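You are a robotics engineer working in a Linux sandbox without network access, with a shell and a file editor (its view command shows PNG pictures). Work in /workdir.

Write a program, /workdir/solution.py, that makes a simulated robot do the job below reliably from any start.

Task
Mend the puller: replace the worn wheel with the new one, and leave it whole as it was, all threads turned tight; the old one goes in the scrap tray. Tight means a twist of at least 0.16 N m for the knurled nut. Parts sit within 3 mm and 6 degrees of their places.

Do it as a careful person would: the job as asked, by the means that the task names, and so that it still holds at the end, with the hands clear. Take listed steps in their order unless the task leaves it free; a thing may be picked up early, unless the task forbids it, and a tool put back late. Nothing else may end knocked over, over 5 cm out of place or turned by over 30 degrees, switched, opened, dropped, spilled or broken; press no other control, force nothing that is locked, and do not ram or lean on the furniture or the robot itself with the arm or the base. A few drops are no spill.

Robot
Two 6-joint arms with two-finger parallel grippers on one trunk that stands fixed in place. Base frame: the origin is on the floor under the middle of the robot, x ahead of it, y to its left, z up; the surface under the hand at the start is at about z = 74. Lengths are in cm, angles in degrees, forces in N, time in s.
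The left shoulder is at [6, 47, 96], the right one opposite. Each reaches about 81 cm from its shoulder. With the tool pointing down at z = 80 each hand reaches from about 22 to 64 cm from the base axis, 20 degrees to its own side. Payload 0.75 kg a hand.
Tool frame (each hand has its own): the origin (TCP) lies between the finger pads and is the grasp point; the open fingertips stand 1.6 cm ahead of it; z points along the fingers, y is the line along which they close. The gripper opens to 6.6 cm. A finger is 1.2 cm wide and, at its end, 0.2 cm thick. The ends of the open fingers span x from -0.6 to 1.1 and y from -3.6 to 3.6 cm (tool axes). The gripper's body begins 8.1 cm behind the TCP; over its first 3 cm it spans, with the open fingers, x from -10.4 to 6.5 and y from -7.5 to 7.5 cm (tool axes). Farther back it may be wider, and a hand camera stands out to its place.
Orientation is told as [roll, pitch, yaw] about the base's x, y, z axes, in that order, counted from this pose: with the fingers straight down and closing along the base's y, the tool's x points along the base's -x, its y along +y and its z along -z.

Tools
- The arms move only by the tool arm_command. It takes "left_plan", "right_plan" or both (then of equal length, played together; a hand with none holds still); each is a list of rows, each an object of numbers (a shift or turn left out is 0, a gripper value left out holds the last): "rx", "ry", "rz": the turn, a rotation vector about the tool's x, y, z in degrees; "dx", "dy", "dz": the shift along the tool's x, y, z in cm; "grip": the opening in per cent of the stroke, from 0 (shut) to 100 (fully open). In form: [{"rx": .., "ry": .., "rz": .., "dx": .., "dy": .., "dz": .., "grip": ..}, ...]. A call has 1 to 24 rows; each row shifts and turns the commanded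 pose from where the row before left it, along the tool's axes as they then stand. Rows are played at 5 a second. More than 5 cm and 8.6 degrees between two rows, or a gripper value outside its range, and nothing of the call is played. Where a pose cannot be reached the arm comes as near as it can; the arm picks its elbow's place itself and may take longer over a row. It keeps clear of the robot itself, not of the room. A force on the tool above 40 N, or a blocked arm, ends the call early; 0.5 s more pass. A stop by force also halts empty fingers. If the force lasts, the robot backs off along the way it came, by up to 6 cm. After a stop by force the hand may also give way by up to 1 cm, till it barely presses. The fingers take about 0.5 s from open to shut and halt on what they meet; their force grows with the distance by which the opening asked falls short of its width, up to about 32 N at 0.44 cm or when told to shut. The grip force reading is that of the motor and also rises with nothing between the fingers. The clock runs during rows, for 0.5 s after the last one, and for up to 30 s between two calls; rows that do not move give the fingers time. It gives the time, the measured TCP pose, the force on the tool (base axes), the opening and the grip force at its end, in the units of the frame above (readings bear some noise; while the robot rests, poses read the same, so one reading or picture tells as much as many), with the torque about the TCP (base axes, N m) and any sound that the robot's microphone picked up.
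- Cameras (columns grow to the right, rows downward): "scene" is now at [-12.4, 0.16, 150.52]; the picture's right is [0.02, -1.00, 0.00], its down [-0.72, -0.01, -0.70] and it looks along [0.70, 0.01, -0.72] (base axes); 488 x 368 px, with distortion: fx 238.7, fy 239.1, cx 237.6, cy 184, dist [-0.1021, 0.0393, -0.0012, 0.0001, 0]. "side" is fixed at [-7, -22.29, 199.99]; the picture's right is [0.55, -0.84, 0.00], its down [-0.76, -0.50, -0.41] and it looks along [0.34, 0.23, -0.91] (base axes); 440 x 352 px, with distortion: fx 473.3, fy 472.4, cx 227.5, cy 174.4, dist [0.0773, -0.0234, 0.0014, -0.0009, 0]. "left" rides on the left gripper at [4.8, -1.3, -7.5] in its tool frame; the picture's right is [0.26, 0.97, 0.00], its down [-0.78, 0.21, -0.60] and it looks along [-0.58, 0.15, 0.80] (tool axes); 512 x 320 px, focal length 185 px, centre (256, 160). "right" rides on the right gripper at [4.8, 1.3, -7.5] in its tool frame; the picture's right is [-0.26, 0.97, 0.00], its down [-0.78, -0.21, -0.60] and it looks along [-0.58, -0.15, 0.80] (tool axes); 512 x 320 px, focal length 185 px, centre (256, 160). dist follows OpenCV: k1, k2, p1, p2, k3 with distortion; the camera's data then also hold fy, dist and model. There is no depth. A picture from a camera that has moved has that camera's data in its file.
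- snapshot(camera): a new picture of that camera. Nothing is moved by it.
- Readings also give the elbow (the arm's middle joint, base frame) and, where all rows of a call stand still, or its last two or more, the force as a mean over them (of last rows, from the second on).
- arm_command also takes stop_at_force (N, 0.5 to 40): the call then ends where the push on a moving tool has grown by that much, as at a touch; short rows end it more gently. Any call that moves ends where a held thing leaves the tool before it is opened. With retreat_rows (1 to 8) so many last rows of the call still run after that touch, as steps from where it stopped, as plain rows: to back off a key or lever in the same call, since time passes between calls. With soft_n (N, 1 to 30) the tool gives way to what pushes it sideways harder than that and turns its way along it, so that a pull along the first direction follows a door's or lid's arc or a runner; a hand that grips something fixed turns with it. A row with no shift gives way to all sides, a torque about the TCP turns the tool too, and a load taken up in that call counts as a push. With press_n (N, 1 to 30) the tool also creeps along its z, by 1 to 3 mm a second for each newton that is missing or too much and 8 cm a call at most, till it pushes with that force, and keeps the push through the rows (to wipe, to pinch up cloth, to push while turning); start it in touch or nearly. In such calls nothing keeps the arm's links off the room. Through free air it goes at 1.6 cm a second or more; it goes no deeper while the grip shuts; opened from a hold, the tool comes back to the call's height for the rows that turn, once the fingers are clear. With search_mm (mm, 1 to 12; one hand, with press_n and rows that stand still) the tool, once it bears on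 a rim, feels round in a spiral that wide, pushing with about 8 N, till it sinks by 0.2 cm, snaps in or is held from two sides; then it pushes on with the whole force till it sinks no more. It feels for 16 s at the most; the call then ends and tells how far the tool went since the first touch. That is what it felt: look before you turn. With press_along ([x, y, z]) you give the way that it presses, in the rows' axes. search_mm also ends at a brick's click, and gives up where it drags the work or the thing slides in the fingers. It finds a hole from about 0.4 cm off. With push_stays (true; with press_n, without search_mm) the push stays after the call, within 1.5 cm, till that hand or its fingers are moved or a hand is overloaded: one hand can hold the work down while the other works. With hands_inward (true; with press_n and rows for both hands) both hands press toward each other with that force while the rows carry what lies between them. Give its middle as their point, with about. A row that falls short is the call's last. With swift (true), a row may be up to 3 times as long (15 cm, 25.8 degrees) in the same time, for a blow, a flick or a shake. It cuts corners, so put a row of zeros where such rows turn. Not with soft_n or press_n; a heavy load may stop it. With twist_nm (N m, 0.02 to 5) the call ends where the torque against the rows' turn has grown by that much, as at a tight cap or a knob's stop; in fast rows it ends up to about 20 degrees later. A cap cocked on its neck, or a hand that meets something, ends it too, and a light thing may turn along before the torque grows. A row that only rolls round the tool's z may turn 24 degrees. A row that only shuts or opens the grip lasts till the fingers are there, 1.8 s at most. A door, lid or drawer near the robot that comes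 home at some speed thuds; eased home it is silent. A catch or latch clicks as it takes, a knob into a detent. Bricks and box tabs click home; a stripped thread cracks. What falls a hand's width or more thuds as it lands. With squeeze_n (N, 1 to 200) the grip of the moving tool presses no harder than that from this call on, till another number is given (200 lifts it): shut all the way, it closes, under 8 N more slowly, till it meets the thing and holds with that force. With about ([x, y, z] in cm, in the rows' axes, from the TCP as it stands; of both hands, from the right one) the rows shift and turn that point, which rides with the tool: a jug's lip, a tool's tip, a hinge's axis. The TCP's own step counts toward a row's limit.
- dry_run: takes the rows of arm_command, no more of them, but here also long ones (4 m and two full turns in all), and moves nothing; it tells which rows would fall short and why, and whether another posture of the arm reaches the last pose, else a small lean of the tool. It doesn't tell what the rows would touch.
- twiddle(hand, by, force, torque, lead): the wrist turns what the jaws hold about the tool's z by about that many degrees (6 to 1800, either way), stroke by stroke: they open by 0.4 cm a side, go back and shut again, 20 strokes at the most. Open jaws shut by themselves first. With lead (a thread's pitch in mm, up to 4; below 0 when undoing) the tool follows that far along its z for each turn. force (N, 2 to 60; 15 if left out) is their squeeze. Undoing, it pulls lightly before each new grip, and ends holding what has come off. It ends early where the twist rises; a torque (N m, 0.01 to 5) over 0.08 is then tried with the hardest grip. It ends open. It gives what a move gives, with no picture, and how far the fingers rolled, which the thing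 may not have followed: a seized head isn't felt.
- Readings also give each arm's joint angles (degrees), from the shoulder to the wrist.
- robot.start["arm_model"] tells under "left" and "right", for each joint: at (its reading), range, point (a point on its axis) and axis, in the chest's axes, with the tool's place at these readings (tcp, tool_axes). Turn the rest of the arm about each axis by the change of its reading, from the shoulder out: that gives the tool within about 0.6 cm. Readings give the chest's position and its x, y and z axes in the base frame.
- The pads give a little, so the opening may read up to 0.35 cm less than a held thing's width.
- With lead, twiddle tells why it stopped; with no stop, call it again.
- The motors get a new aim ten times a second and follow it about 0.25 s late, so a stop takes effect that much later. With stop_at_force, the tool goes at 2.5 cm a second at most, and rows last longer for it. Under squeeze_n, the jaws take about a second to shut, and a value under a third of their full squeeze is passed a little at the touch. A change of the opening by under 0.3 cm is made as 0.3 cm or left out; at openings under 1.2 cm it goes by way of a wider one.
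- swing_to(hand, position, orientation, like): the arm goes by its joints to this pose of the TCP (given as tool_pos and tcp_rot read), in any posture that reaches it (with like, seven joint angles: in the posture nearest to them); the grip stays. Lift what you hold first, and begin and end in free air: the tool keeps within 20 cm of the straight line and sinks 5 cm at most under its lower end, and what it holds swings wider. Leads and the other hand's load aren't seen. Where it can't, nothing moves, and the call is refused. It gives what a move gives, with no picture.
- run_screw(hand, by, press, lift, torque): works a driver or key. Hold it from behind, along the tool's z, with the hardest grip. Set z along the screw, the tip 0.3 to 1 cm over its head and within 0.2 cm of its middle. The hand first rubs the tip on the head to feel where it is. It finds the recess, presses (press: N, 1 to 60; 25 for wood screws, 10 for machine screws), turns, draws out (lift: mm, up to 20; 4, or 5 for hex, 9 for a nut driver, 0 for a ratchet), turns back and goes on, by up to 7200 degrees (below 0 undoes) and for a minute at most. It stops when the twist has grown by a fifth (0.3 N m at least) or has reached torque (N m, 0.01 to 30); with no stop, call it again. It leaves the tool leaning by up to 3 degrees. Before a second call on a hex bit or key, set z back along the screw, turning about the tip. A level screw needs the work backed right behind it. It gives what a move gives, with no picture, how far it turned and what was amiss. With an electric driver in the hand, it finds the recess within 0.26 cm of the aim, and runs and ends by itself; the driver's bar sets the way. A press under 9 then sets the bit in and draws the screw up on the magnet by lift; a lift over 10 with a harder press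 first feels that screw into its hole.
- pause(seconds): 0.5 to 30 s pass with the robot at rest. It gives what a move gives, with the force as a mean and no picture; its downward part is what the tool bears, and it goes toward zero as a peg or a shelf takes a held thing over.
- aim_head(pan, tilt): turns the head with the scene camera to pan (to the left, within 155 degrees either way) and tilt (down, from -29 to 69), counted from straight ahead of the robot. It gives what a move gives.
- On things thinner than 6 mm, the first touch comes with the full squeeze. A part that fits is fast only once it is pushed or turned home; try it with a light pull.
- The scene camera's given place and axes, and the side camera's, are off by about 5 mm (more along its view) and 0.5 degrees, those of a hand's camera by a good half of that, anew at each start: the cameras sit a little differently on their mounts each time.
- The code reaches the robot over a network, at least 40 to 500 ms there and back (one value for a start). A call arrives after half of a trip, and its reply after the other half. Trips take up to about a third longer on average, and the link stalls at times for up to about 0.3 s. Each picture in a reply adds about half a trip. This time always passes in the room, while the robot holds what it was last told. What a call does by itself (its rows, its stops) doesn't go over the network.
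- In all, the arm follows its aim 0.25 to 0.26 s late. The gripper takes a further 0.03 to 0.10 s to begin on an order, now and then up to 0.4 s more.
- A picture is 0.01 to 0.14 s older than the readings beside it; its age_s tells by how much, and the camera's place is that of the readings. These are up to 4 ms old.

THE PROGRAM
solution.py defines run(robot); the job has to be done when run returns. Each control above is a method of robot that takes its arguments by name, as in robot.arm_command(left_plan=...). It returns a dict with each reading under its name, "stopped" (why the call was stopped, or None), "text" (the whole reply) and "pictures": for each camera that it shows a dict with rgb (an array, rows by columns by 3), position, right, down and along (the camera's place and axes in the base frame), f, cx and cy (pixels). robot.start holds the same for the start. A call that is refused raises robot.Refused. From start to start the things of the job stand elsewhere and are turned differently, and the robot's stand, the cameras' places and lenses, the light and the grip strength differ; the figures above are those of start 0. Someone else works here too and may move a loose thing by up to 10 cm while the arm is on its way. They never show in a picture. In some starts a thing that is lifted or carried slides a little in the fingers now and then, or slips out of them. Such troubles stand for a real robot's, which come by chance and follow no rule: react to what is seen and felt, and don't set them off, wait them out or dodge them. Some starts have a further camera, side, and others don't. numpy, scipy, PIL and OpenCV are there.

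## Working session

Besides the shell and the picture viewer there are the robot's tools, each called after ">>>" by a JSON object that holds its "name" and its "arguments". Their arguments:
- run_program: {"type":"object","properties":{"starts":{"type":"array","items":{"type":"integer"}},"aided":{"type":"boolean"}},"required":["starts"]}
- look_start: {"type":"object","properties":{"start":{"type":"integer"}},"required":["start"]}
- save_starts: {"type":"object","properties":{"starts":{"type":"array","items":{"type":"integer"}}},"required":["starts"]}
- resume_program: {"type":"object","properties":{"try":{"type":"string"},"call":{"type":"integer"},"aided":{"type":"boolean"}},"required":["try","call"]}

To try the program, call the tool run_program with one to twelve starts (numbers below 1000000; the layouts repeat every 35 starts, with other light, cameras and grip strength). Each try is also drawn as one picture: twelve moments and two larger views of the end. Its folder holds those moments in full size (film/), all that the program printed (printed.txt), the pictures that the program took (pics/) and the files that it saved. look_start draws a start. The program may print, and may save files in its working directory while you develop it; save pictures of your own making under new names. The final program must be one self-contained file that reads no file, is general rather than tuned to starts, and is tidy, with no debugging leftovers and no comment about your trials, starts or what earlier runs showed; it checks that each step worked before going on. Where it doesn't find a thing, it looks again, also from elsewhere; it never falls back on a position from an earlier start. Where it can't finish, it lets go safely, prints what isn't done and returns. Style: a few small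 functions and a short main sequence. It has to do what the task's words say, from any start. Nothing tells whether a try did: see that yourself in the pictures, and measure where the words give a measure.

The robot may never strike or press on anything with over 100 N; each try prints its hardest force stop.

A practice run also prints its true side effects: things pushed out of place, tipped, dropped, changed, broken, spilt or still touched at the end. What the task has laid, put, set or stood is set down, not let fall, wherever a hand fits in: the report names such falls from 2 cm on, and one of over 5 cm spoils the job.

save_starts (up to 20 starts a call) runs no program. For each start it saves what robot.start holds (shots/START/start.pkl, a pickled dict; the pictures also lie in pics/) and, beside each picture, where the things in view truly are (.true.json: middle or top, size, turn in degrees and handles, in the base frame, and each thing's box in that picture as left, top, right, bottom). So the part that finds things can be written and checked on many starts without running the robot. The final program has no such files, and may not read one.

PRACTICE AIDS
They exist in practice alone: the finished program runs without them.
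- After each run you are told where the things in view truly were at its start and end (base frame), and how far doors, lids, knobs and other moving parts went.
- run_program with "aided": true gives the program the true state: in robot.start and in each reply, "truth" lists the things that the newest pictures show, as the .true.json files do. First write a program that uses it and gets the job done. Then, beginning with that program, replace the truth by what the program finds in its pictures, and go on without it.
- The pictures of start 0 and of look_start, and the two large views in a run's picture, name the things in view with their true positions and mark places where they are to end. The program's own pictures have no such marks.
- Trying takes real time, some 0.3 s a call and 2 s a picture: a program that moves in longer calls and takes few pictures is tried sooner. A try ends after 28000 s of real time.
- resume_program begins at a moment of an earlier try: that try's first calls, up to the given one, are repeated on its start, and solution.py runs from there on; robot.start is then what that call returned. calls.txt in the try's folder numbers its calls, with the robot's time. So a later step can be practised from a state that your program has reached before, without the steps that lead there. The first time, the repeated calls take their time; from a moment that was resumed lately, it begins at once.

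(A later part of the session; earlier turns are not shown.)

```bash
cd /workdir && wc -l dev/main.py && sed -n 1,420p dev/main.py
```

```text
901 dev/main.py
"""Mend the puller: take its stack apart, scrap the worn wheel, rebuild it with the new one, tighten the nut.

Lengths are in cm and angles in degrees. Poses are 4 x 4 matrices in the base frame.
"""
from collections import namedtuple

import cv2
import numpy as np
from numpy.linalg import inv, norm
from scipy import ndimage
from scipy.spatial.transform import Rotation

# ---------------------------------------------------------------- the things and the hand

TABLE = 74.0
UP = np.array([0.0, 0.0, 1.0])
DOWN = np.diag([-1.0, 1.0, -1.0])

# Colours, as ranges of log(red / green), log(blue / green) and log(green) counted from the bench's wood.
WOOD_TONE = (0.2, -0.32, 5.08)
COLOURS = {
    'wood': ((-0.09, 0.11), (-0.13, 0.11), (-0.55, 0.3)),
    'plate': ((-0.5, -0.17), (0.28, 0.7), (-1.1, -0.1)),
    'yellow': ((-0.3, -0.03), (-2.0, -0.12), (0.0, 1.0)),
    'red': ((0.5, 1.6), (-0.05, 0.5), (-2.0, -0.3)),
    'orange': ((0.08, 0.9), (-2.0, -0.1), (-0.9, 0.3)),
    'brown': ((0.08, 0.4), (-0.3, 0.12), (-1.4, -0.3)),
    'brass': ((-0.15, 0.3), (-1.5, -0.14), (-1.2, 0.5)),
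    'steel': ((-0.3, 0.0), (0.08, 0.45), (-0.9, 0.8)),
    'dark': ((-1.0, 1.0), (-1.0, 1.0), (-3.0, -0.5)),
    'black': ((-0.4, 0.5), (-0.3, 0.5), (-3.0, -1.0)),
}
# Changes of RGB across an edge whose two sides are known.
ONTO_PLATE, ONTO_LABEL, ONTO_HUB, ANY = (-90, -48, 13), (145, 118, -58), (0, 90, 160), (0, 0, 0)

# body: (from, to, radius); rings: (height, radius, change); face: (radius, colour) on the top.
Shape = namedtuple('Shape', 'height body rings face')
HUB_RINGS = [(2.2, 1.87, ONTO_HUB), (2.25, 1.15, ANY)]
WHEEL = Shape(2.2, (0.12, 2.1, 2.77), HUB_RINGS, [(2.35, 'orange'), (1.5, 'steel'), (0.4, 'dark')])
SHAPES = {
    'new wheel': WHEEL,
    'wheel': WHEEL,
    'worn wheel': Shape(2.2, (0.1, 2.06, 2.74), HUB_RINGS, [(2.35, 'brown'), (1.5, 'steel'), (0.4, 'dark')]),
    'sleeve': Shape(2.4, (0.14, 2.31, 1.57), [(2.4, 1.14, ANY)], [(1.35, 'brass'), (0.5, 'dark')]),
    'pulley': Shape(2.1, (0.1, 2.08, 2.21), [], [(1.8, 'black'), (1.2, 'black')]),
    'nut': Shape(2.0, (0.68, 1.95, 1.84), [(2.0, 0.61, ANY)], [(1.4, 'steel'), (1.0, 'steel'), (0.2, 'dark')]),
}
SEATS = [3.4, 5.6, 8.0, 10.2, 12.3]
SHAFT = [(0.8, 1.0, 3.28), (1.0, 3.4, 2.0), (3.4, 11.91, 0.98), (11.91, 13.8, 0.6)]
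TIP, THREAD_START, PITCH = 14.05, 13.4, 0.175
TRAY_FLOOR = 0.4
TRAVEL = TABLE + 19.5

STROKE = 6.59
PAD = np.array([0.2, 0.0, 1.0])
# The hand as balls (x, y, z, radius) in the tool frame.
HAND = np.array([(x, s * y, z, r) for s in (-1, 1) for x, y, z, r in (
    (0.2, 3.6, 1.2, 0.6), (0, 4.3, -1.2, 1.4), (0, 5, -4.5, 2.6), (0, 5, -9.5, 3.6))] + [
    (0, 0, -9.5, 3.6), (-7.5, 0, -11.5, 3.8), (4.8, 0, -8.5, 2.3), (0, 0, -15, 3.5), (0, 0, -20, 4.5)])


class Setback(Exception):
    """A step went wrong, and may be tried again."""


class Stuck(Exception):
    """The job cannot go on."""


# ---------------------------------------------------------------- geometry

def turn(degrees):
    return Rotation.from_rotvec(np.asarray(degrees, float), degrees=True).as_matrix()


def rotvec(T):
    return Rotation.from_matrix(T[:3, :3]).as_rotvec(degrees=True)


def axes_of(columns):
    return Rotation.from_matrix(np.array(columns, float).T).as_matrix()


def tool_axes(roll_pitch_yaw):
    return Rotation.from_euler('xyz', roll_pitch_yaw, degrees=True).as_matrix() @ DOWN


def frame(place=(0, 0, 0), axes=np.eye(3)):
    T = np.eye(4)
    T[:3, :3], T[:3, 3] = axes, place
    return T


def apply(T, points):
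    return np.asarray(points, float) @ T[:3, :3].T + T[:3, 3]


def nudged(T, x):
    return T @ frame(x[:3], turn(x[3:6]))


def raised(T, by):
    return frame(by * UP) @ T


def backed(T, by):
    return T @ frame(-by * UP)


def way(A, B):
    """The shift and the turn from pose A to pose B, in base axes."""
    return np.r_[B[:3, 3] - A[:3, 3], rotvec(B @ inv(A))]


def ring(radius, z, n=12):
    a = np.arange(n) * 2 * np.pi / n
    return np.c_[radius * np.cos(a), radius * np.sin(a), np.full(n, z)]


def square(half, z, n=5):
    s = np.linspace(-half, half, n, endpoint=False)
    side = np.c_[s, np.full(n, -half), np.full(n, z)]
    return np.vstack([side @ turn(a * UP).T for a in (0, 90, 180, 270)])


def grid(middle, reach, step):
    s = np.arange(-reach, reach + step / 2, step)
    x, y = np.meshgrid(s, s, indexing='ij')
    return np.stack([x, y, 0 * x], -1) + middle


# ---------------------------------------------------------------- pictures

class Picture:
    def __init__(self, data):
        self.rgb = np.asarray(data['rgb'], np.float32)
        self.pose = frame(data['position'], axes_of([data['right'], data['down'], data['along']]))
        self.focus = np.array([data['f'], data.get('fy', data['f'])])
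        self.centre = np.array([data['cx'], data['cy']]) - 0.5
        self.dist = data.get('dist')
        self.hidden = np.ones(self.rgb.shape[:2], np.uint8)
        self.hidden[2:-2, 2:-2] = 0
        red, green, blue = np.log(self.rgb + 12).transpose(2, 0, 1)
        tones, wood = np.dstack([red - green, blue - green, green]), WOOD_TONE
        for _ in range(4):
            near = tones[::2, ::2][(abs(tones[::2, ::2] - wood) < (0.08, 0.07, 0.4)).all(-1)]
            wood = np.median(near, 0) if len(near) > 100 else wood
        self.tones = tones - wood

    def project(self, points):
        """The pixels of points given in the camera's frame."""
        xy = points[..., :2] / np.maximum(points[..., 2:], 0.3)
        if self.dist is not None:
            k1, k2, p1, p2, k3 = self.dist
            x, y = np.clip(xy[..., 0], -2, 2), np.clip(xy[..., 1], -2, 2)
            r2 = x * x + y * y
            k = 1 + k1 * r2 + k2 * r2 ** 2 + k3 * r2 ** 3
            xy = np.stack([x * k + 2 * p1 * x * y + p2 * (r2 + 2 * x * x),
                           y * k + p1 * (r2 + 2 * y * y) + 2 * p2 * x * y], -1)
        return self.centre + self.focus * xy

    @staticmethod
    def sample(image, uv):
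        return cv2.remap(image, uv.astype(np.float32), None, cv2.INTER_LINEAR, borderMode=cv2.BORDER_REPLICATE)

    @staticmethod
    def pick(image, uv):
        x, y = np.moveaxis(np.clip(np.rint(uv), 0, (image.shape[1] - 1, image.shape[0] - 1)).astype(int), -1, 0)
        return image[y, x]

    def shows(self, uv):
        return self.pick(self.hidden, uv) == 0

    def hide(self, points):
        hull = cv2.convexHull(np.rint(np.clip(self.project(points), -3000, 3000)).astype(np.int32))
        cv2.fillConvexPoly(self.hidden, hull, 1)
        cv2.polylines(self.hidden, [hull], True, 1, 4)

    def has(self, colour, points, unseen=0.3):
        """For points in the base frame: 1 where the picture shows this colour, else 0."""
        uv = self.project(apply(inv(self.pose), points))
        low, high = np.array(COLOURS[colour]).T
        tones = self.pick(self.tones, uv)
        return np.where(self.shows(uv), ((tones > low) & (tones < high)).all(-1), unseen)


def match(picture, swatches, places, yaws=(0,)):
    """The pose, among these places and yaws, where a thing's coloured swatches fit best, and how well (0 to 1)."""
    places, best = places.reshape(-1, 1, 3), (None, -1)
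    for yaw in yaws:
        axes = turn(yaw * UP)
        shares = [picture.has(colour, places + points @ axes.T).mean(1) for colour, points in swatches]
        score = np.exp(np.log(np.maximum(shares, 0.02)).mean(0))
        if score.max() > best[1]:
            near = norm(places[:, 0] - places[score.argmax(), 0], axis=1) < 1.5
            best = frame(places[near & (score > 0.93 * score.max()), 0].mean(0), axes), score.max()
    return best


PULLER_SWATCHES = [('plate', np.array([(x, y, 0.8) for x in (-3.5, -1, 1.5, 4) for y in (-5, -4.2, 4.2, 5)])),
                   ('yellow', np.array([(-4.5, y, 0.8) for y in np.linspace(-2.7, 2.7, 7)])),
                   ('wood', square(7.3, 0)), ('black', ring(0.8, 9.9, 6))]
TRAY_SWATCHES = [('red', np.vstack([square(4, TRAY_FLOOR), square(1.5, TRAY_FLOOR, 2)])),
                 ('red', square(5.3, 2.6, 8)), ('wood', square(7.2, 1.5, 8))]


def part_swatches(name):
    shape = SHAPES[name]
    return [(colour, ring(r, shape.height)) for r, colour in shape.face] + [('wood', ring(shape.body[2] + 1.5, 1))]


# ---------------------------------------------------------------- edge models: rows of point, direction, change

def segment(a, b, n, change=ANY, trim=0.06):
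    a, b = np.array(a, float), np.array(b, float)
    points = a + (b - a) * np.linspace(trim, 1 - trim, n)[:, None]
    return np.c_[points, np.tile((b - a) / norm(b - a), (n, 1)), np.tile(change, (n, 1))]


def circle(z, radius, change=ANY):
    points = ring(radius, z, int(20 + 10 * radius))
    return np.c_[points, np.cross(UP, points) / radius, np.tile(change, (len(points), 1))]


def flanks(z0, z1, radius, eye):
    towards, aside = np.arctan2(eye[1], eye[0]), np.arccos(radius / max(norm(eye[:2]), radius))
    feet = [radius * np.array([np.cos(a), np.sin(a), 0]) for a in (towards - aside, towards + aside)]
    return np.vstack([segment(foot + z0 * UP, foot + z1 * UP, 5, trim=0.15) for foot in feet])


def in_sight(edges, eye, cylinders, slack=0.03):
    """The edges that none of these upright cylinders hides from the eye."""
    points, ray = edges[:, :3], eye - edges[:, :3] + 1e-9
    nearest = -(points[:, :2] * ray[:, :2]).sum(1) / (ray[:, :2] ** 2).sum(1)
    hidden = np.zeros(len(points), bool)
    for z0, z1, radius in cylinders:
        ends = np.sort(np.c_[z0 + slack - points[:, 2], z1 - slack - points[:, 2]] / ray[:, 2:], axis=1)
        low, high = np.maximum(ends[:, 0], 0), np.minimum(ends[:, 1], 1)
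        closest = points[:, :2] + np.clip(nearest, low, high)[:, None] * ray[:, :2]
        hidden |= (high > low) & (norm(closest, axis=1) < radius - slack)
    return edges[~hidden]


def part_edges(name, eye, z=0.0):
    z0, z1, radius = SHAPES[name].body
    edges = [circle(z + z0, radius), circle(z + z1, radius), flanks(z + z0, z + z1, radius, eye)]
    edges += [circle(z + height, r, change) for height, r, change in SHAPES[name].rings]
    return in_sight(np.vstack(edges), eye, [(z + z0, z + z1, radius)])


def plate_edges(eye):
    edges, corners = [], np.array([(-6, -6), (6, -6), (6, 6), (-6, 6)])
    for a, b in zip(corners, np.roll(corners, -1, 0)):
        z = 0 if (a + b) @ eye[:2] > 72 else 0.8
        edges.append(segment((*a, z), (*b, z), 24, ONTO_PLATE))
    label = np.array([(-5.14, -3.17, 0.8), (-3.89, -3.17, 0.8), (-3.89, 3.17, 0.8), (-5.14, 3.17, 0.8)])
    for a, b, n in zip(label, np.roll(label, -1, 0), (3, 14, 3, 14)):
        edges.append(segment(a, b, n, ONTO_LABEL, 0.8 / n))
    return np.vstack(edges)


def puller_edges(stack, eye):
    solid = SHAFT + [np.add(SHAPES[name].body, (z, z, 0)) for name, z in zip(stack, SEATS)]
    edges = [circle(1.0, 3.28)] + [part_edges(name, eye, z) for name, z in zip(stack, SEATS)]
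    if 'nut' not in stack:
        edges += [circle(11.91, 0.98), circle(TIP, 0.5), flanks(12.3, 13.8, 0.6, eye)]
    return np.vstack([in_sight(plate_edges(eye), eye, solid, -0.15), in_sight(np.vstack(edges), eye, solid)])


def finger_edges(width):
    edges = []
    for s in (-1, 1):
        near, far = (np.array([x, s * (width / 2 + 0.073), 1.82]) for x in (0.8, -0.255))
        change = np.full(3, -60.0 * s)
        edges += [segment(near + (0.436, 0.76 * s, -2), near, 12, change, 0.1), segment(near, far, 5, change, 0.2),
                  segment(far, far + (-1.208, 0.288 * s, -4), 14, change, 0.1)]
    return np.vstack(edges)


def finger_hulls(width):
    tip = ((0.8, 0.07, 1.82), (-0.26, 0.07, 1.82), (-2.2, 0.4, -5), (2, 2.2, -3.8), (2, 0.3, -5), (0, 3, -5))
    root = ((2.6, 0.8, -3.9), (2.6, 3.2, -3.9), (2.6, 3.2, -6), (-2.5, 0.4, -5), (-2.5, 0.4, -7.5), (2.6, 0.4, -6),
            (2, 0.5, -3.4))
    return [[(x, s * (width / 2 + y), z) for x, y, z in hull] for s in (-1, 1) for hull in (tip, root)]


# ---------------------------------------------------------------- fitting edge models to pictures

def traced(picture, T, edges):
    uv = picture.project(apply(T, edges[:, :3]))
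    along = picture.project(apply(T, edges[:, :3] + 0.01 * edges[:, 3:6])) - uv
    along /= np.maximum(norm(along, axis=1), 1e-9)[:, None]
    return uv, along, np.c_[along[:, 1], -along[:, 0]]


def contrast(gradient, changes):
    size = norm(changes, axis=-1)
    signed = (gradient * changes).sum(-1) / np.maximum(size, 1)
    return np.where(size > 0, np.maximum(signed, 0), norm(gradient, axis=-1))


def coarse_offsets(picture, T, edges, reach):
    """How far each edge has to go when the whole model is shifted and scaled onto the picture."""
    uv, _, across = traced(picture, T, edges)
    soft, best = cv2.GaussianBlur(picture.rgb, (0, 0), 1.5), (-1, uv)
    for scale in (0.92, 0.96, 1.0, 1.04, 1.08):
        at = uv.mean(0) + scale * (uv - uv.mean(0)) + grid(0, reach, 1.5)[..., :2].reshape(-1, 1, 2)
        gradient = (picture.sample(soft, at + 1.5 * across) - picture.sample(soft, at - 1.5 * across)) / 3
        score = (np.sqrt(np.minimum(contrast(gradient, edges[:, 6:]), 15)) * picture.shows(at)).sum(1)
        if score.max() > best[0]:
            best = score.max(), at[score.argmax()]
    return ((best[1] - uv) * across).sum(1), 0.3 * picture.shows(best[1])


def fine_offsets(picture, T, edges, reach):
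    """How far each edge lies from the nearest strong edge of the picture, and the weight of that."""
    uv, along, across = traced(picture, T, edges)
    steps = np.arange(-reach - 1.5, reach + 1.6, 0.5)
    at = uv[:, None] + across[:, None] * steps[:, None]
    profile = sum(picture.sample(picture.rgb, at + k * along[:, None]) for k in (-1, 0, 1)) / 3
    g = contrast(2 * ndimage.gaussian_filter1d(profile, 1.3, axis=1, order=1), edges[:, None, 6:])
    peak = (g[:, 1:-1] >= g[:, :-2]) & (g[:, 1:-1] > g[:, 2:]) & (abs(steps[1:-1]) <= reach)
    i, k = np.arange(len(g)), np.argmax(peak * g[:, 1:-1] * np.exp(-0.5 * (steps[1:-1] / reach) ** 2), axis=1)
    a, b, c = g[i, k], g[i, k + 1], g[i, k + 2]
    offset = np.clip(steps[k + 1] + 0.25 * (a - c) / np.minimum(a - 2 * b + c, -1e-6), -reach - 1, reach + 1)
    return offset, np.clip((b - 3) / 10, 0, 1) * peak[i, k] * picture.shows(uv)


def fit(picture, placed, model, doubt, search=0):
    """Find the correction x, of covariance doubt, with which placed(x) lays the model's edges on the picture.

    Gives x, its new covariance and the share of the edges in view that were met.
    """
    x, hold = np.zeros(len(doubt)), inv(doubt)
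    for reach in [0] * (search > 0) + [5, 3.5, 2.5, 1.5, 1.5]:
        T = placed(x)
        edges = model(inv(T)[:3, 3])
        if len(edges) < 20:
            return x, doubt, 0.0
        uv, _, across = traced(picture, T, edges)
        offset, weight = fine_offsets(picture, T, edges, reach) if reach else coarse_offsets(picture, T, edges, search)
        moved = np.array([picture.project(apply(placed(x + 0.01 * e), edges[:, :3])) for e in np.eye(len(x))])
        J, step = ((moved - uv) * across).sum(-1).T / 0.01, np.zeros(len(x))
        for _ in range(5):
            miss = offset - J @ step
            w = weight / (1 + (miss / (0.35 * (reach or 100))) ** 2) ** 2 / 0.8 ** 2
            H = J.T @ (J * w[:, None]) + hold
            step = np.linalg.solve(H, J.T @ (w * offset) - hold @ x)
        x = x + step
    return x, inv(H), ((weight > 0.2) & (abs(miss) < 1)).sum() / max(picture.shows(uv).sum(), 0.5 * len(uv))


def fit_part(picture, name, pose, spreads, search=0):
    """A part's pose in a picture, from a guess that is off by about these spreads, and the share of edges met."""
    def placed(x):
        return inv(picture.pose) @ nudged(pose, x) @ np.diag([1 + x[6] / 100] * 2 + [1, 1])
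    doubt = np.diag(np.square([*spreads, 0.01, 1.5]))
    x, _, share = fit(picture, placed, lambda eye: part_edges(name, eye), doubt, search)
    return nudged(pose, x), share


# ---------------------------------------------------------------- an arm

class Arm:
    """An arm whose true pose is its read pose plus errors (joint offsets, a shift) learnt from its camera."""

    PLAY = np.array([0.12, 0.52, 0.36, 0.12, 0.18, 0.12])

    def __init__(self, robot, side):
        self.robot, self.side, self.sign = robot, side, 1 if side == 'left' else -1
        model = robot.start['arm_model'][side]
        chest = frame(robot.start['chest position'], np.array(robot.start['chest axes']).T)
        self.used = [i for i, axis in enumerate(model['axis']) if norm(axis) > 0.5]
        self.q0 = np.array(model['at'])[self.used]
        self.points = apply(chest, np.array(model['point'])[self.used])
        self.axes = np.array(model['axis'])[self.used] @ chest[:3, :3].T
        self.axes /= norm(self.axes, axis=1)[:, None]
        self.home = chest @ frame(model['tcp'], axes_of(model['tool_axes']))
        self.shoulder = self.points[1]
        s = self.sign
        self.mount = frame((4.83, -1.275 * s, -7.44), axes_of(
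            [(0.256 * s, 0.9667, 0), (-0.7759, 0.2054 * s, -0.5966), (-0.5767, 0.1528 * s, 0.8026)]))
        self.error, self.doubt = np.zeros(9), np.diag(np.square([1.5, 1, 1.5, 2, 2, 4, 1.5, 1.5, 0.7]))
        self.slack, self.calibrated, self.held, self.load = np.zeros(6), False, None, None
        self.note(robot.start)
        self.q_seen = self.q

    def forward(self, q):
        T, points, axes = np.eye(4), [], []
        for point, axis, R in zip(self.points, self.axes, turn(self.axes * (q - self.q0)[:, None])):
            points.append(apply(T, point))
            axes.append(T[:3, :3] @ axis)
            T = T @ frame(point - R @ point, R)
        T = T @ self.home
        return T, np.c_[np.radians(np.cross(axes, T[:3, 3] - np.array(points))), axes].T

    def solve(self, goal, q):
        for _ in range(20):
            T, J = self.forward(q)
            miss = way(T, goal)
            if abs(miss).max() < 2e-3:
                break
            q = q + np.clip(np.linalg.solve(J.T @ J + 1e-5 * np.eye(6), J.T @ miss), -10, 10)
        return q

    def note(self, reply):
        def read(what):
            return np.array(reply[f'{self.side}_{what}'])
        self.q = self.solve(frame(read('tool_pos'), tool_axes(read('tcp_rot'))), read('joint angles')[self.used])
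        self.width, self.force, self.torque = float(read('width')), read('ft_force'), read('torque')

    def pose(self, change=0):
        error = self.error + change
        return frame(error[6:]) @ self.forward(self.q + error[:6])[0]

    def aimed(self, place, lean=0, swing=0):
        """The tool at a place, its fingers leaning away from the shoulder and its camera on the near side."""
        dx, dy = place[:2] - self.shoulder[:2]
        return frame(place, tool_axes([0, -lean, np.degrees(np.arctan2(dy, dx)) + swing]))
```

```bash
cd /workdir && sed -n 420,901p dev/main.py
```

```text
    def send(self, rows, **options):
        """Play rows; tells whether all were played."""
        for k in range(0, len(rows), 24):
            reply = self.robot.arm_command(**{self.side + '_plan': rows[k:k + 24]}, **options)
            self.note(reply)
            if self.held and self.width < 2 * SHAPES[self.held].body[2] - 0.8:
                name, self.held = self.held, None
                raise Setback(f'the {name} slipped out of the fingers')
            if reply['stopped'] or 'out of reach' in reply['text']:
                self.slack = np.zeros(6)
                return False
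        return True

    def move(self, *goals, step=2.5, **options):
        """Go straight through these poses, aiming each joint beyond its goal by what its friction holds back."""
        start, q, slack, rows = self.pose(), self.q, self.slack, []
        last = self.forward(q + slack)[0]
        for goal in goals:
            leg = way(start, goal)
            n = int(max(np.ceil(norm(leg[:3]) / step), np.ceil(norm(leg[3:]) / 6), 1))
            for f in np.arange(1, n + 1) / n:
                via = frame(start[:3, 3] + f * leg[:3] - self.error[6:], turn(f * leg[3:]) @ start[:3, :3])
                change = self.solve(via, q + self.error[:6]) - self.error[:6] - q
                slack = np.clip(slack + 10 * self.PLAY * change, -self.PLAY, self.PLAY)
                q = q + change
                aim = self.forward(q + slack)[0]
                row, last = inv(last) @ aim, aim
                parts = int(max(np.ceil(norm(row[:3, 3]) / 4.8), np.ceil(norm(rotvec(row)) / 8.4), 1))
                numbers = np.r_[row[:3, 3], rotvec(row)] / parts
                rows += [dict(zip(('dx', 'dy', 'dz', 'rx', 'ry', 'rz'), numbers.tolist()))] * parts
            start = goal
        before = self.q
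        if not self.send(rows + [{'dx': 0.0}], **options):
            return False
        self.slack = np.where(abs(self.q - before) > 0.25, slack, np.clip(q + slack - self.q, -self.PLAY, self.PLAY))
        return True

    def go(self, *goals, **options):
        if not self.move(*goals, **options):
            raise Setback(f'the {self.side} arm was held up on its way')

    def travel(self, goal):
        """Go to a pose by way of a height that clears the shaft."""
        ends = [raised(T, max(TRAVEL - T[2, 3], 0)) for T in (self.pose(), goal)]
        self.go(*ends, goal, step=3.5)

    def rest(self):
        here = self.pose()
        self.go(raised(here, max(TRAVEL - here[2, 3], 0)), self.aimed(here[:3, 3] * (1, 1, 0) + (0, 0, TABLE + 27), 35),
                self.aimed(np.array([28, 33 * self.sign, TABLE + 36]), 25), step=4)

    def grip(self, opening):
        self.send([{'grip': min(100 * opening / STROKE, 100.0)}, {'dx': 0.0}])

    def roll(self, by, step=23.0, **options):
        """Turn the hand about its own axis, following the thread."""
        n = int(np.ceil(abs(by) / step))
        return self.send([{'rz': by / n, 'dz': PITCH * by / 360 / n}] * n + [{'dx': 0.0}], **options)

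    def snapshot(self):
        picture = Picture(self.robot.snapshot(camera=self.side)['pictures'][self.side])
        picture.pose = self.pose() @ self.mount
        return picture

    def look(self):
        """A picture with the fingers and the load masked; measures on the way how the load sits in the hand."""
        picture, hulls = self.snapshot(), finger_hulls(self.width)
        if self.held:
            pose, share = fit_part(picture, self.held, self.pose() @ self.load, (0.15, 0.15, 0.25, 1, 1), 8)
            if share > 0.45:
                self.load = inv(self.pose()) @ pose
            z0, z1, radius = SHAPES[self.held].body
            hulls.append(apply(self.load, np.vstack([ring(radius + 0.1, z, 24) for z in (z0, z1)])))
        for hull in hulls:
            picture.hide(apply(inv(self.mount), hull))
        return picture

    def find_camera(self):
        """Measure from the open fingers' edges where the camera sits on the hand."""
        def placed(x):
            return inv(self.mount) @ frame(x)
        x, _, share = fit(self.snapshot(), placed, lambda eye: finger_edges(self.width), 0.4 ** 2 * np.eye(3), 18)
        if share > 0.8:
            self.mount = inv(placed(x))
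        return share > 0.8

    def sight(self, bench, search=8):
        """Correct the arm's errors from a picture of the puller; gives the picture, or None if it did not fit."""
        picture = self.look()
        doubt = self.doubt + np.diag(np.square(np.r_[0.06 + 0.02 * abs(self.q - self.q_seen), [0.04] * 3]))
        x, doubt, share = fit(picture, lambda x: inv(self.pose(x) @ self.mount) @ bench.puller,
                              lambda eye: puller_edges(bench.stack, eye), doubt, search)
        if share < 0.6:
            return None
        self.error, self.doubt, self.q_seen = self.error + x, doubt, self.q
        picture.pose = self.pose() @ self.mount
        return picture


# ---------------------------------------------------------------- the bench

class Bench:
    """Where everything is: the puller and its stack, the tray, the loose parts, the free wood and the obstacles."""

    def __init__(self, robot):
        self.robot, self.loose, self.working = robot, {}, None
        self.arms = [Arm(robot, 'left'), Arm(robot, 'right')]
        self.stack = ['worn wheel', 'sleeve', 'wheel', 'pulley', 'nut']
        for picture in self.views():
            if self.survey(picture):
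                return
        raise Stuck('the puller, the tray or the new wheel is not to be seen')

    def snapshot(self):
        return Picture(self.robot.snapshot(camera='scene')['pictures']['scene'])

    def views(self):
        yield self.snapshot()
        for pan, tilt in ((0, 55), (25, 52), (-25, 52)):
            self.robot.aim_head(pan=pan, tilt=tilt)
            yield self.snapshot()

    def survey(self, picture):
        area = grid((45, 0, TABLE), 54, 1)[25:85]
        rough, _ = match(picture, PULLER_SWATCHES, area, range(-90, 91, 15))
        yaws = rotvec(rough)[2] + np.arange(-12, 13, 2)
        rough, score = match(picture, PULLER_SWATCHES, grid(rough[:3, 3], 2, 0.25), yaws)
        x, _, _ = fit(picture, lambda x: inv(picture.pose) @ nudged(rough, x), plate_edges,
                      np.diag(np.square([0.5, 0.5, 0.01, 0.01, 0.01, 5])))
        self.puller = nudged(rough, x)
        self.axis = self.puller[:3, 3]
        self.tray = self.spot_tray(picture, self.axis, 36)
        self.loose['new wheel'] = self.spot_part(picture, 'new wheel', self.axis, 36)
        if score < 0.5 or self.tray is None or self.loose['new wheel'] is None:
            return False
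        near_side = (picture.pose[:3, 3] - self.axis) * (1, 1, 0)
        treads = [self.axis + 2.7 * near_side / norm(near_side) + ring(0.4, SEATS[k] + 1) for k in (0, 2)]
        if np.argmax(picture.has('brown', np.array(treads)).mean(1)) == 1:
            self.stack[0], self.stack[2] = self.stack[2], self.stack[0]
        self.chart(picture)
        return True

    @staticmethod
    def spot_tray(picture, near, reach):
        rough, _ = match(picture, TRAY_SWATCHES, grid(near, reach, 1), range(0, 90, 15))
        pose, score = match(picture, TRAY_SWATCHES, grid(rough[:3, 3], 2, 0.25), range(0, 90, 5))
        return pose if score > 0.5 else None

    def spot_part(self, picture, name, near, reach):
        """Where a loose part stands by its colours, or None."""
        places = grid((*near[:2], TABLE), reach, 0.4).reshape(-1, 3)
        taken = [place for other, place in self.loose.items() if other != name and place is not None] + [self.axis]
        places = places[norm(places[:, None] - taken, axis=2).min(1) > 3]
        pose, score = match(picture, part_swatches(name), places)
        return pose[:3, 3] if score > 0.4 else None

    def chart(self, picture):
        """Map the free wood; whatever else covers the bench and is not known counts as a tall obstacle."""
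        cells = grid(self.axis, 45, 0.5)
        wood = ndimage.binary_opening(ndimage.binary_closing(picture.has('wood', cells, 0) > 0.5), iterations=2)
        patches, _ = ndimage.label(wood)
        wood = patches == np.argmax(np.bincount(patches[wood]))
        for corners in (apply(self.puller, np.vstack([square(7.2, 0), ring(3, TIP + 1)])),
                        apply(self.tray, np.vstack([square(7.2, 0), square(7.2, 3)])),
                        self.loose['new wheel'] + np.vstack([ring(4, 0), ring(4, 2.2)])):
            picture.hide(apply(inv(picture.pose), corners))
        known = ~picture.shows(picture.project(apply(inv(picture.pose), cells))) & (norm(cells - self.axis, axis=2) < 36)
        top = np.zeros(wood.shape, np.uint8)
        cv2.fillConvexPoly(top, cv2.convexHull(cv2.findNonZero(wood.astype(np.uint8))), 1)
        tall = ndimage.binary_opening((top > 0) & ~wood & ~known, iterations=2)
        self.tall = cells[tall & ~ndimage.binary_erosion(tall)][::3]
        room = 0.5 * ndimage.distance_transform_edt(wood)[::3, ::3]
        self.spots, self.room = cells[::3, ::3][room > 3.4], room[room > 3.4]

    def seat(self, level):
        return self.axis + SEATS[level] * UP

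    def columns(self, but, shaft):
        """The obstacles as upright columns (x, y, top, radius), without one part, and maybe without the shaft."""
        groups = [(self.tall + 18 * UP, 0.3), (apply(self.puller, square(5.5, 0.8, 8)), 0.5),
                  (apply(self.tray, square(5.8, 3, 10)), 0.3)]
        groups += [([place + 2.4 * UP], SHAPES[name].body[2]) for name, place in self.loose.items() if name != but]
        groups += [([self.axis + (TIP + 0.3) * UP], 2.8)] * shaft
        return np.vstack([np.c_[points, np.full(len(points), radius)] for points, radius in groups])


# ---------------------------------------------------------------- choosing an arm and a grasp

Plan = namedtuple('Plan', 'cost arm lean swing foot end')


def grasp_pose(arm, foot, lean, swing):
    """The hand round a part that stands on foot, with the fingertips half a centimetre over that."""
    axes, a = arm.aimed(foot, lean, swing)[:3, :3], np.radians(lean)
    return frame(foot + (0.5 + 0.82 * np.cos(a) + 0.6 * np.sin(a)) * UP - axes @ PAD, axes)


def strain(arm, pose, columns):
    """A cost for a pose that stretches the arm, straightens its wrist or brings the hand near an obstacle."""
    wrist = apply(pose, -20 * UP) - arm.shoulder
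    span = max(norm(wrist), norm(wrist + max(TRAVEL - pose[2, 3], 0) * UP))
    if span > 59.6:
        return 100 * span
    pitch = np.arcsin(wrist[2] / norm(wrist)) - np.arccos(norm(wrist) / 60.6)
    forearm = np.r_[np.cos(pitch) * wrist[:2] / norm(wrist[:2]), np.sin(pitch)]
    bend = np.degrees(np.arccos(forearm @ pose[:3, 2]))
    balls = np.vstack([np.c_[apply(pose, HAND[:, :3]), HAND[:, 3]], np.r_[arm.shoulder + wrist - 9 * forearm, 5.5]])
    aside = np.maximum(norm(balls[:, None, :2] - columns[:, :2], axis=2) - columns[:, 3], 0)
    gap = (np.hypot(aside, np.maximum(balls[:, None, 2] - columns[:, 2], 0)) - balls[:, 3:]).min()
    return 0.4 * max(span - 56, 0) ** 2 + 0.03 * max(35 - bend, 0) ** 2 + 4 * max(2 - gap, 0) ** 2 + 50 * (gap < 0.3)


def best_grasp(arm, bench, name, feet, lean):
    """The cheapest (cost, swing, foot, pose) for a part at one of these feet, which come with costs of their own."""
    on_shaft = norm(feet[0][0][:2] - bench.axis[:2]) < 1
    columns, options = bench.columns(name, not on_shaft), []
    for foot, extra in feet:
        for swing in range(-90, 91, 15) if len(feet) == 1 else (-40, 0, 40):
            pose = grasp_pose(arm, foot, lean, swing)
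            palm_on_tip = on_shaft and apply(inv(pose), bench.axis + TIP * UP)[2] < -7.1
            cost = extra + strain(arm, pose, columns) + (swing / 45) ** 2 + 1000 * palm_on_tip
            options.append((cost, swing, foot, pose))
    return min(options, key=lambda option: option[0])


def plan(bench, name, source, targets, arms=None, leans=(0, 10, 20, 30, 40)):
    """The arm and the lean that serve best at both ends of a part's way."""
    plans = []
    for arm in arms or bench.arms:
        for lean in leans:
            cost, swing, _, _ = best_grasp(arm, bench, name, [(source, 0)], lean)
            if cost < 500:
                more, _, foot, end = best_grasp(arm, bench, name, targets, lean)
                cost += more + 3 * (arm is not bench.working) + (lean / 20) ** 2
                plans.append(Plan(cost, arm, lean, swing, foot, end))
    best = min(plans, key=lambda option: option.cost, default=None)
    if best is None or best.cost > 500:
        raise Stuck(f'the {name} or its place is out of reach')
    return best


def parking(bench, name):
    """Free spots on the bench, each with a cost: near the puller, with wood all round, apart from other parts."""
    others = [place for other, place in bench.loose.items() if other != name] + [bench.axis]
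    apart = norm(bench.spots[:, None] - others, axis=2).min(1)
    away = norm(bench.spots - bench.axis, axis=1)
    cost = 0.2 * away + 1.5 * np.maximum(5.5 - bench.room, 0) ** 2 + np.maximum(9 - apart, 0) ** 2
    good = np.flatnonzero((apart > 6) & (away < 27))
    if len(good) < 2:
        raise Stuck(f'there is no room to lay the {name} down')
    return [(bench.spots[k], cost[k]) for k in good[np.argsort(cost[good])][:100:2]]


# ---------------------------------------------------------------- handling

def viewpoint(arm, bench, lean, swing):
    aim = arm.aimed(bench.axis + 8 * UP, lean, swing)
    return aim @ frame((3, 0, -15.5))


def call_up(arm, bench):
    """Make this the working arm; the first time, it finds its camera and its errors from views of the puller."""
    if bench.working is not arm:
        (bench.working or bench.arms[arm.sign > 0]).rest()
        bench.working = arm
    if arm.calibrated:
        return
    lean, camera_found, views = (12 if norm((bench.axis - arm.shoulder)[:2]) < 62 else 27), False, 0
    for more, swing in ((0, 0), (3, 35), (3, -35), (8, 15), (8, -15), (0, 0)):
        arm.travel(viewpoint(arm, bench, lean + more, swing))
        camera_found = camera_found or arm.find_camera()
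        views += bool(camera_found and arm.sight(bench, 14 if views else 33))
        if views == 3:
            break
    if not views:
        raise Stuck(f'the {arm.side} hand does not see the puller')
    arm.calibrated = True


def stand_off(pose):
    """The hand drawn back along its fingers till it clears the shaft."""
    return backed(pose, max((TRAVEL - 2 - pose[2, 3]) / -pose[2, 2], 3))


def carrying(arm, foot, planned):
    """The hand's pose, near the planned one, that holds the load upright on this foot."""
    axes = planned[:3, :3] @ arm.load[:3, :3]
    return frame(foot, turn(np.degrees(np.cross(axes[:, 2], UP))) @ axes) @ inv(arm.load)


def height_on_shaft(picture, bench, name, guess):
    """How high the foot of a part on the shaft is, or None if the picture does not show it there."""
    pose, share = fit_part(picture, name, frame(bench.axis + guess * UP), (0.06, 0.06, 0.5, 1, 1), 8)
    return pose[2, 3] - TABLE if share > 0.45 else None


def close_on(arm, name, foot):
    arm.grip(0)
    if abs(arm.width + 0.12 - 2 * SHAPES[name].body[2]) > 0.35:
        arm.grip(STROKE)
        raise Setback(f'the fingers did not close on the {name}')
    arm.held, arm.load = name, inv(arm.pose()) @ frame(foot)
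    arm.load[1, 3] = 0


def let_go(arm):
    arm.held = None
    arm.grip(STROKE)


def reach_stack(arm, bench, grasp):
    arm.travel(stand_off(grasp))
    if not arm.sight(bench):
        raise Setback('the stack does not look as it should')
    arm.go(backed(grasp, 2.5))
    arm.sight(bench, 0)
    arm.go(backed(grasp, 1), step=1)
    arm.go(grasp, step=0.5)


def take_off(arm, bench, name, lean, swing):
    foot = bench.seat(len(bench.stack) - 1)
    grasp = grasp_pose(arm, foot, lean, swing)
    reach_stack(arm, bench, grasp)
    close_on(arm, name, foot)
    bench.stack.pop()
    arm.go(carrying(arm, foot + 1.5 * UP, grasp), step=0.75)
    arm.go(carrying(arm, bench.axis + (TIP + 2) * UP, grasp), step=1.5)


def unscrew(arm, bench, lean):
    """Turn the nut off in strokes; ends holding it over the shaft."""
    height = SEATS[-1]
    grasp = grasp_pose(arm, bench.seat(4), lean, 0) @ frame(axes=turn(135 * UP))
    reach_stack(arm, bench, grasp)
    bench.stack.pop()
    for _ in range(14):
        close_on(arm, 'nut', bench.axis + height * UP)
        arm.roll(-270)
        height = min(height + PITCH * 270 / 360, THREAD_START)
        if height > THREAD_START - 0.3:
            turned = arm.pose()
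            arm.move(raised(turned, 1.2), step=0.6)
            lifted = height_on_shaft(arm.snapshot(), bench, 'nut', height + 0.5) or 0
            if lifted > THREAD_START + 0.35 and arm.force[2] > -13:
                arm.go(raised(turned, 3.5), step=1)
                arm.roll(135)
                return
        let_go(arm)
        arm.roll(270)
        arm.go(raised(grasp, height - SEATS[-1] + 1))
        arm.go(raised(grasp, height - SEATS[-1]), step=0.5)
    raise Stuck('the nut does not come off')


def locate(arm, bench, name, reach):
    """Find a loose part with the hand's camera near where it was last seen."""
    picture = arm.look()
    rough = bench.spot_part(picture, name, bench.loose[name], reach)
    if rough is not None:
        pose, share = fit_part(picture, name, frame(rough), (0.5, 0.5, 0.2, 0.5, 0.5), 6)
        if share > 0.5:
            bench.loose[name] = pose[:3, 3]
            return True
    return False


def pick_up(arm, bench, name, lean, swing):
    def grasp():
        return grasp_pose(arm, bench.loose[name], lean, swing)
    planned = bench.loose[name]
    for back, reach in ((11, 12), (4, 2)):
        (arm.travel if back > 5 else arm.go)(backed(grasp(), back))
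        if not locate(arm, bench, name, reach) or norm(bench.loose[name] - planned) > 2.5:
            raise Setback(f'the {name} is not where it was')
    arm.go(backed(grasp(), 1.5), step=1)
    arm.go(grasp(), step=0.5)
    close_on(arm, name, bench.loose[name])
    arm.go(raised(arm.pose(), 3), step=1)


def lay_down(arm, bench, foot, planned):
    name = arm.held
    arm.travel(carrying(arm, foot + 4.5 * UP, planned))
    arm.look()
    arm.go(carrying(arm, foot + 1.2 * UP, planned), step=1.2)
    arm.move(carrying(arm, foot - 0.25 * UP, planned), step=0.5)
    bench.loose[name] = (arm.pose() @ arm.load)[:3, 3] * (1, 1, 0) + TABLE * UP
    let_go(arm)
    arm.go(backed(arm.pose(), 7), step=1.5)


def thread_on(arm, bench, planned, depth):
    """Bring the load over the shaft's tip and down to this height."""
    def at(z):
        return carrying(arm, bench.axis + z * UP, planned)
    arm.travel(at(TIP + 3.5) @ frame((3, 0, -1)))
    arm.sight(bench)
    arm.go(at(TIP + 2.5))
    arm.sight(bench)
    arm.go(at(TIP + 1.3), step=0.6)
    arm.go(at(TIP + 0.4), step=0.4)
    for z in sorted({max(z, depth) for z in (TIP - 1.3, 11.2, depth + 1.2, depth) if z < TIP}, reverse=True):
        arm.go(at(z), step=0.4 if z > 11 else 1)


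def put_on(arm, bench, planned):
    name, seat = arm.held, SEATS[len(bench.stack)]
    thread_on(arm, bench, planned, seat - 0.2)
    let_go(arm)
    arm.go(stand_off(arm.pose()), step=1.5)
    bench.stack.append(name)
    del bench.loose[name]
    picture = arm.sight(bench)
    height = picture and height_on_shaft(picture, bench, name, seat)
    if not height or abs(height - seat) > 0.3:
        raise Stuck(f'the {name} does not sit in its place')


def screw_on(arm, bench, lean):
    grasp = grasp_pose(arm, bench.seat(4), lean, 0) @ frame(axes=turn(-135 * UP))
    thread_on(arm, bench, grasp, THREAD_START - 0.35)
    height = THREAD_START
    for _ in range(16):
        if not arm.roll(270, twist_nm=0.22):
            print('twist', arm.torque)
            for _ in range(4):
                arm.roll(5)
            break
        height = max(height - PITCH * 270 / 360, SEATS[-1])
        let_go(arm)
        arm.roll(-270)
        arm.go(raised(grasp, height - SEATS[-1] + 1))
        print('nut', height, height_on_shaft(arm.look(), bench, 'nut', height))
        arm.go(raised(grasp, height - SEATS[-1]), step=0.5)
        close_on(arm, 'nut', bench.axis + height * UP)
    let_go(arm)
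    arm.go(backed(arm.pose(), 4))
    arm.look()


def nut_plan(bench, source, targets):
    """The nut is turned by the nearer arm, with the hand as upright as its reach allows."""
    arm = min(bench.arms, key=lambda arm: norm(arm.shoulder - bench.axis))
    lean = next(a for a in range(20) if norm(apply(grasp_pose(arm, bench.seat(4) + 2 * UP, a, 0), -20 * UP) - arm.shoulder) < 59.3)
    return plan(bench, 'nut', source, targets, [arm], [lean])


def remove(bench, name):
    source = bench.seat(len(bench.stack) - 1)
    targets = [(bench.tray[:3, 3] + TRAY_FLOOR * UP, 0)] if name == 'worn wheel' else parking(bench, name)
    how = nut_plan(bench, source, targets) if name == 'nut' else plan(bench, name, source, targets)
    call_up(how.arm, bench)
    if name == 'nut':
        unscrew(how.arm, bench, how.lean)
    else:
        take_off(how.arm, bench, name, how.lean, how.swing)
    lay_down(how.arm, bench, how.foot, how.end)
    if name != 'worn wheel':
        locate(how.arm, bench, name, 3)


def install(bench, name):
    source, targets = bench.loose[name], [(bench.seat(len(bench.stack)), 0)]
    how = nut_plan(bench, source, targets) if name == 'nut' else plan(bench, name, source, targets)
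    call_up(how.arm, bench)
    pick_up(how.arm, bench, name, how.lean, how.swing)
    if name == 'nut':
        screw_on(how.arm, bench, how.lean)
    else:
        put_on(how.arm, bench, how.end)


def run(robot):
    bench = Bench(robot)
    above = bench.stack[bench.stack.index('worn wheel') + 1:]
    for name in above[::-1] + ['worn wheel']:
        remove(bench, name)
    for name in ['new wheel'] + above:
        install(bench, name)
    bench.working.rest()
```

```bash
cd /workdir && cat dev/tail.py; cat mk.sh; cat dev/ed.py; ls runs | tail -5; ls dev; nproc
```

```text
# ======== development logging
import pickle, traceback, functools
np.set_printoptions(precision=2, suppress=True, linewidth=200)
_F = open('log.txt', 'w'); _S = dict(n=0, clock=0, truth=None, axis=np.zeros(3), last={}); _P = []
def _log(*a): print('%3d %4.0f' % (_S['n'], _S['clock']), *a, file=_F, flush=True)
def _short(v):
    if isinstance(v, Arm): return v.side
    if isinstance(v, (Bench, Picture)): return ''
    if isinstance(v, np.ndarray): return str(v[:3, 3] if v.shape == (4, 4) else v)
    if isinstance(v, (tuple, list)): return '(' + ','.join(_short(x) for x in v[:6]) + ')' if len(v) < 8 else '[%d]' % len(v)
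    if isinstance(v, float): return '%.2f' % v
    return str(v)
def _wrap(name, when):
    f = globals()[name]
    def g(*a, **k):
        if when == 'in': _log('==', name, *map(_short, a))
        r = f(*a, **k)
        if when == 'out': _log('  ', name, *[x for x in a if isinstance(x, str)], '->', _short(r))
        return r
    globals()[name] = g
for _n in 'take_off unscrew pick_up lay_down put_on screw_on call_up'.split(): _wrap(_n, 'in')
for _n in 'plan fit_part height_on_shaft'.split(): _wrap(_n, 'out')
_fit = fit
def fit(*a, **k):
    r = _fit(*a, **k)
    if len(r[0]) in (3, 9): _log('   fit%d share %.2f' % (len(r[0]), r[2]), r[0])
    return r
_match = match
def match(*a, **k):
    r = _match(*a, **k); _log('   match %.2f' % r[1], r[0][:3, 3]); return r
_move = Arm.move
def _m(self, *g, **k):
    r = _move(self, *g, **k); w = way(g[-1], self.pose())
    _log('  ', self.side[0], 'move', g[-1][:3, 3] - _S['axis'], 'miss', w[:3], '%.1f' % norm(w[3:]), 'F', self.force, 'w %.2f' % self.width); return r
Arm.move = _m
_snap = Arm.snapshot
def _s(self):
    p = _snap(self); _P.append(dict(n=_S['n'], data=_S['pic'], pose=self.pose(), mount=self.mount, width=self.width, held=self.held, load=self.load, truth=_S['truth'], stack=list(_S['bench'].stack), puller=_S['bench'].puller))
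    if self.held: _log('   held est', (self.pose() @ self.load)[:3, 3] - _S['axis'], 'load', self.load[:3, 3])
    return p
Arm.snapshot = _s
_survey = Bench.survey
def _sv(self, p):
    r = _survey(self, p); _S['axis'] = self.axis; _S['bench'] = self; _log('survey', r, self.axis, self.loose, self.tray[:3, 3] if r else None); return r
Bench.survey = _sv
class _Robot:
    def __init__(s, r): s.r, s.start, s.Refused = r, r.start, r.Refused
    def __getattr__(s, name):
        def call(**k):
            r = getattr(s.r, name)(**k); _S['n'] += 1; _S['clock'] = r.get('clock', _S['clock'])
            if name == 'snapshot':
                _S['pic'] = r['pictures'][k['camera']]; _S['truth'] = T = r.get('truth') or []
                out = []
                for t in T:
                    if t['name'] == 'knurled nut' and 'c0' not in _S: _S['c0'] = np.array(t['centre'][:2] + [74.])
                for t in T:
                    if 'centre' in t and any(w in t['name'] for w in ('wheel', 'nut', 'pulley', 'sleeve', 'tray')):
                        key = (t['name'], tuple(t['centre']), t['tilt'], t['yaw'] if 'nut' in t['name'] else 0)
                        if key not in _S['last']:
                            _S['last'][key] = 1; out.append('%s %s tilt %s yaw %s' % (t['name'], np.r_[t['centre'][:2], t['centre'][2] - t['size'][2] / 2] - _S.get('c0', 0), t['tilt'], t['yaw']))
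                if out: _log('   TRUE', '; '.join(out))
            else:
                odd = [l[:170] for l in r['text'].split('\n') if any(w in l for w in ('stopped', 'out of reach', 'sound', 'heard', 'would'))]
                if odd: _log('   !!', odd)
                rows = k.get('left_plan') or k.get('right_plan') or [{}]; side = 'left' if 'left_plan' in k else 'right'
                if 'grip' in rows[0]: _log('   grip', round(rows[0]['grip']), r[side + '_width'], r[side + '_finger_force'])
                elif 'rz' in rows[0] and 'dx' not in rows[0]: _log('   roll', round(sum(x.get('rz', 0) for x in rows)), r[side + '_torque'], r[side + '_ft_force'], 'j6', r[side + '_joint angles'][-1])
            return r
        return call
_run = run
def run(robot):
    try: _run(_Robot(robot))
    except Exception: _log(traceback.format_exc()); print(traceback.format_exc().split('\n')[-2])
    for p in _P: p['data'] = {k: v for k, v in p['data'].items() if k != 'rgb'}
    pickle.dump(_P, open('log.pkl', 'wb'))
cd /workdir; cat dev/main.py dev/tail.py > solution.py; python3 -m py_compile solution.py
class Ed:
    def __init__(s,f='/workdir/dev/main.py'): s.f=f; s.s=open(f).read()
    def __call__(s,a,b):
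        assert s.s.count(a)==1,(s.s.count(a),a)
        s.s=s.s.replace(a,b); open(s.f,'w').write(s.s)
    def between(s,a,b,new):
        assert s.s.count(a)==1,(s.s.count(a),a)
        i=s.s.index(a); j=s.s.index(b,i+len(a)) if b else len(s.s)
        s.s=s.s[:i]+new+s.s[j:]; open(s.f,'w').write(s.s)
011_start0
012_start0
013_start0
013_start35
014_start0
arm.py
ba0.py
ba1.py
ba2.py
base0.py
cam.py
e1.py
e10.py
e2.py
e3.py
e4.py
e5.py
e6.py
e7.py
e8.py
e9.py
ed.py
finger.pkl
fingerfit.py
fingerfit2.py
main.py
parts.py
t1.py
t2.py
t3.py
t4.py
t5.py
tail.py
vis.py
2
```

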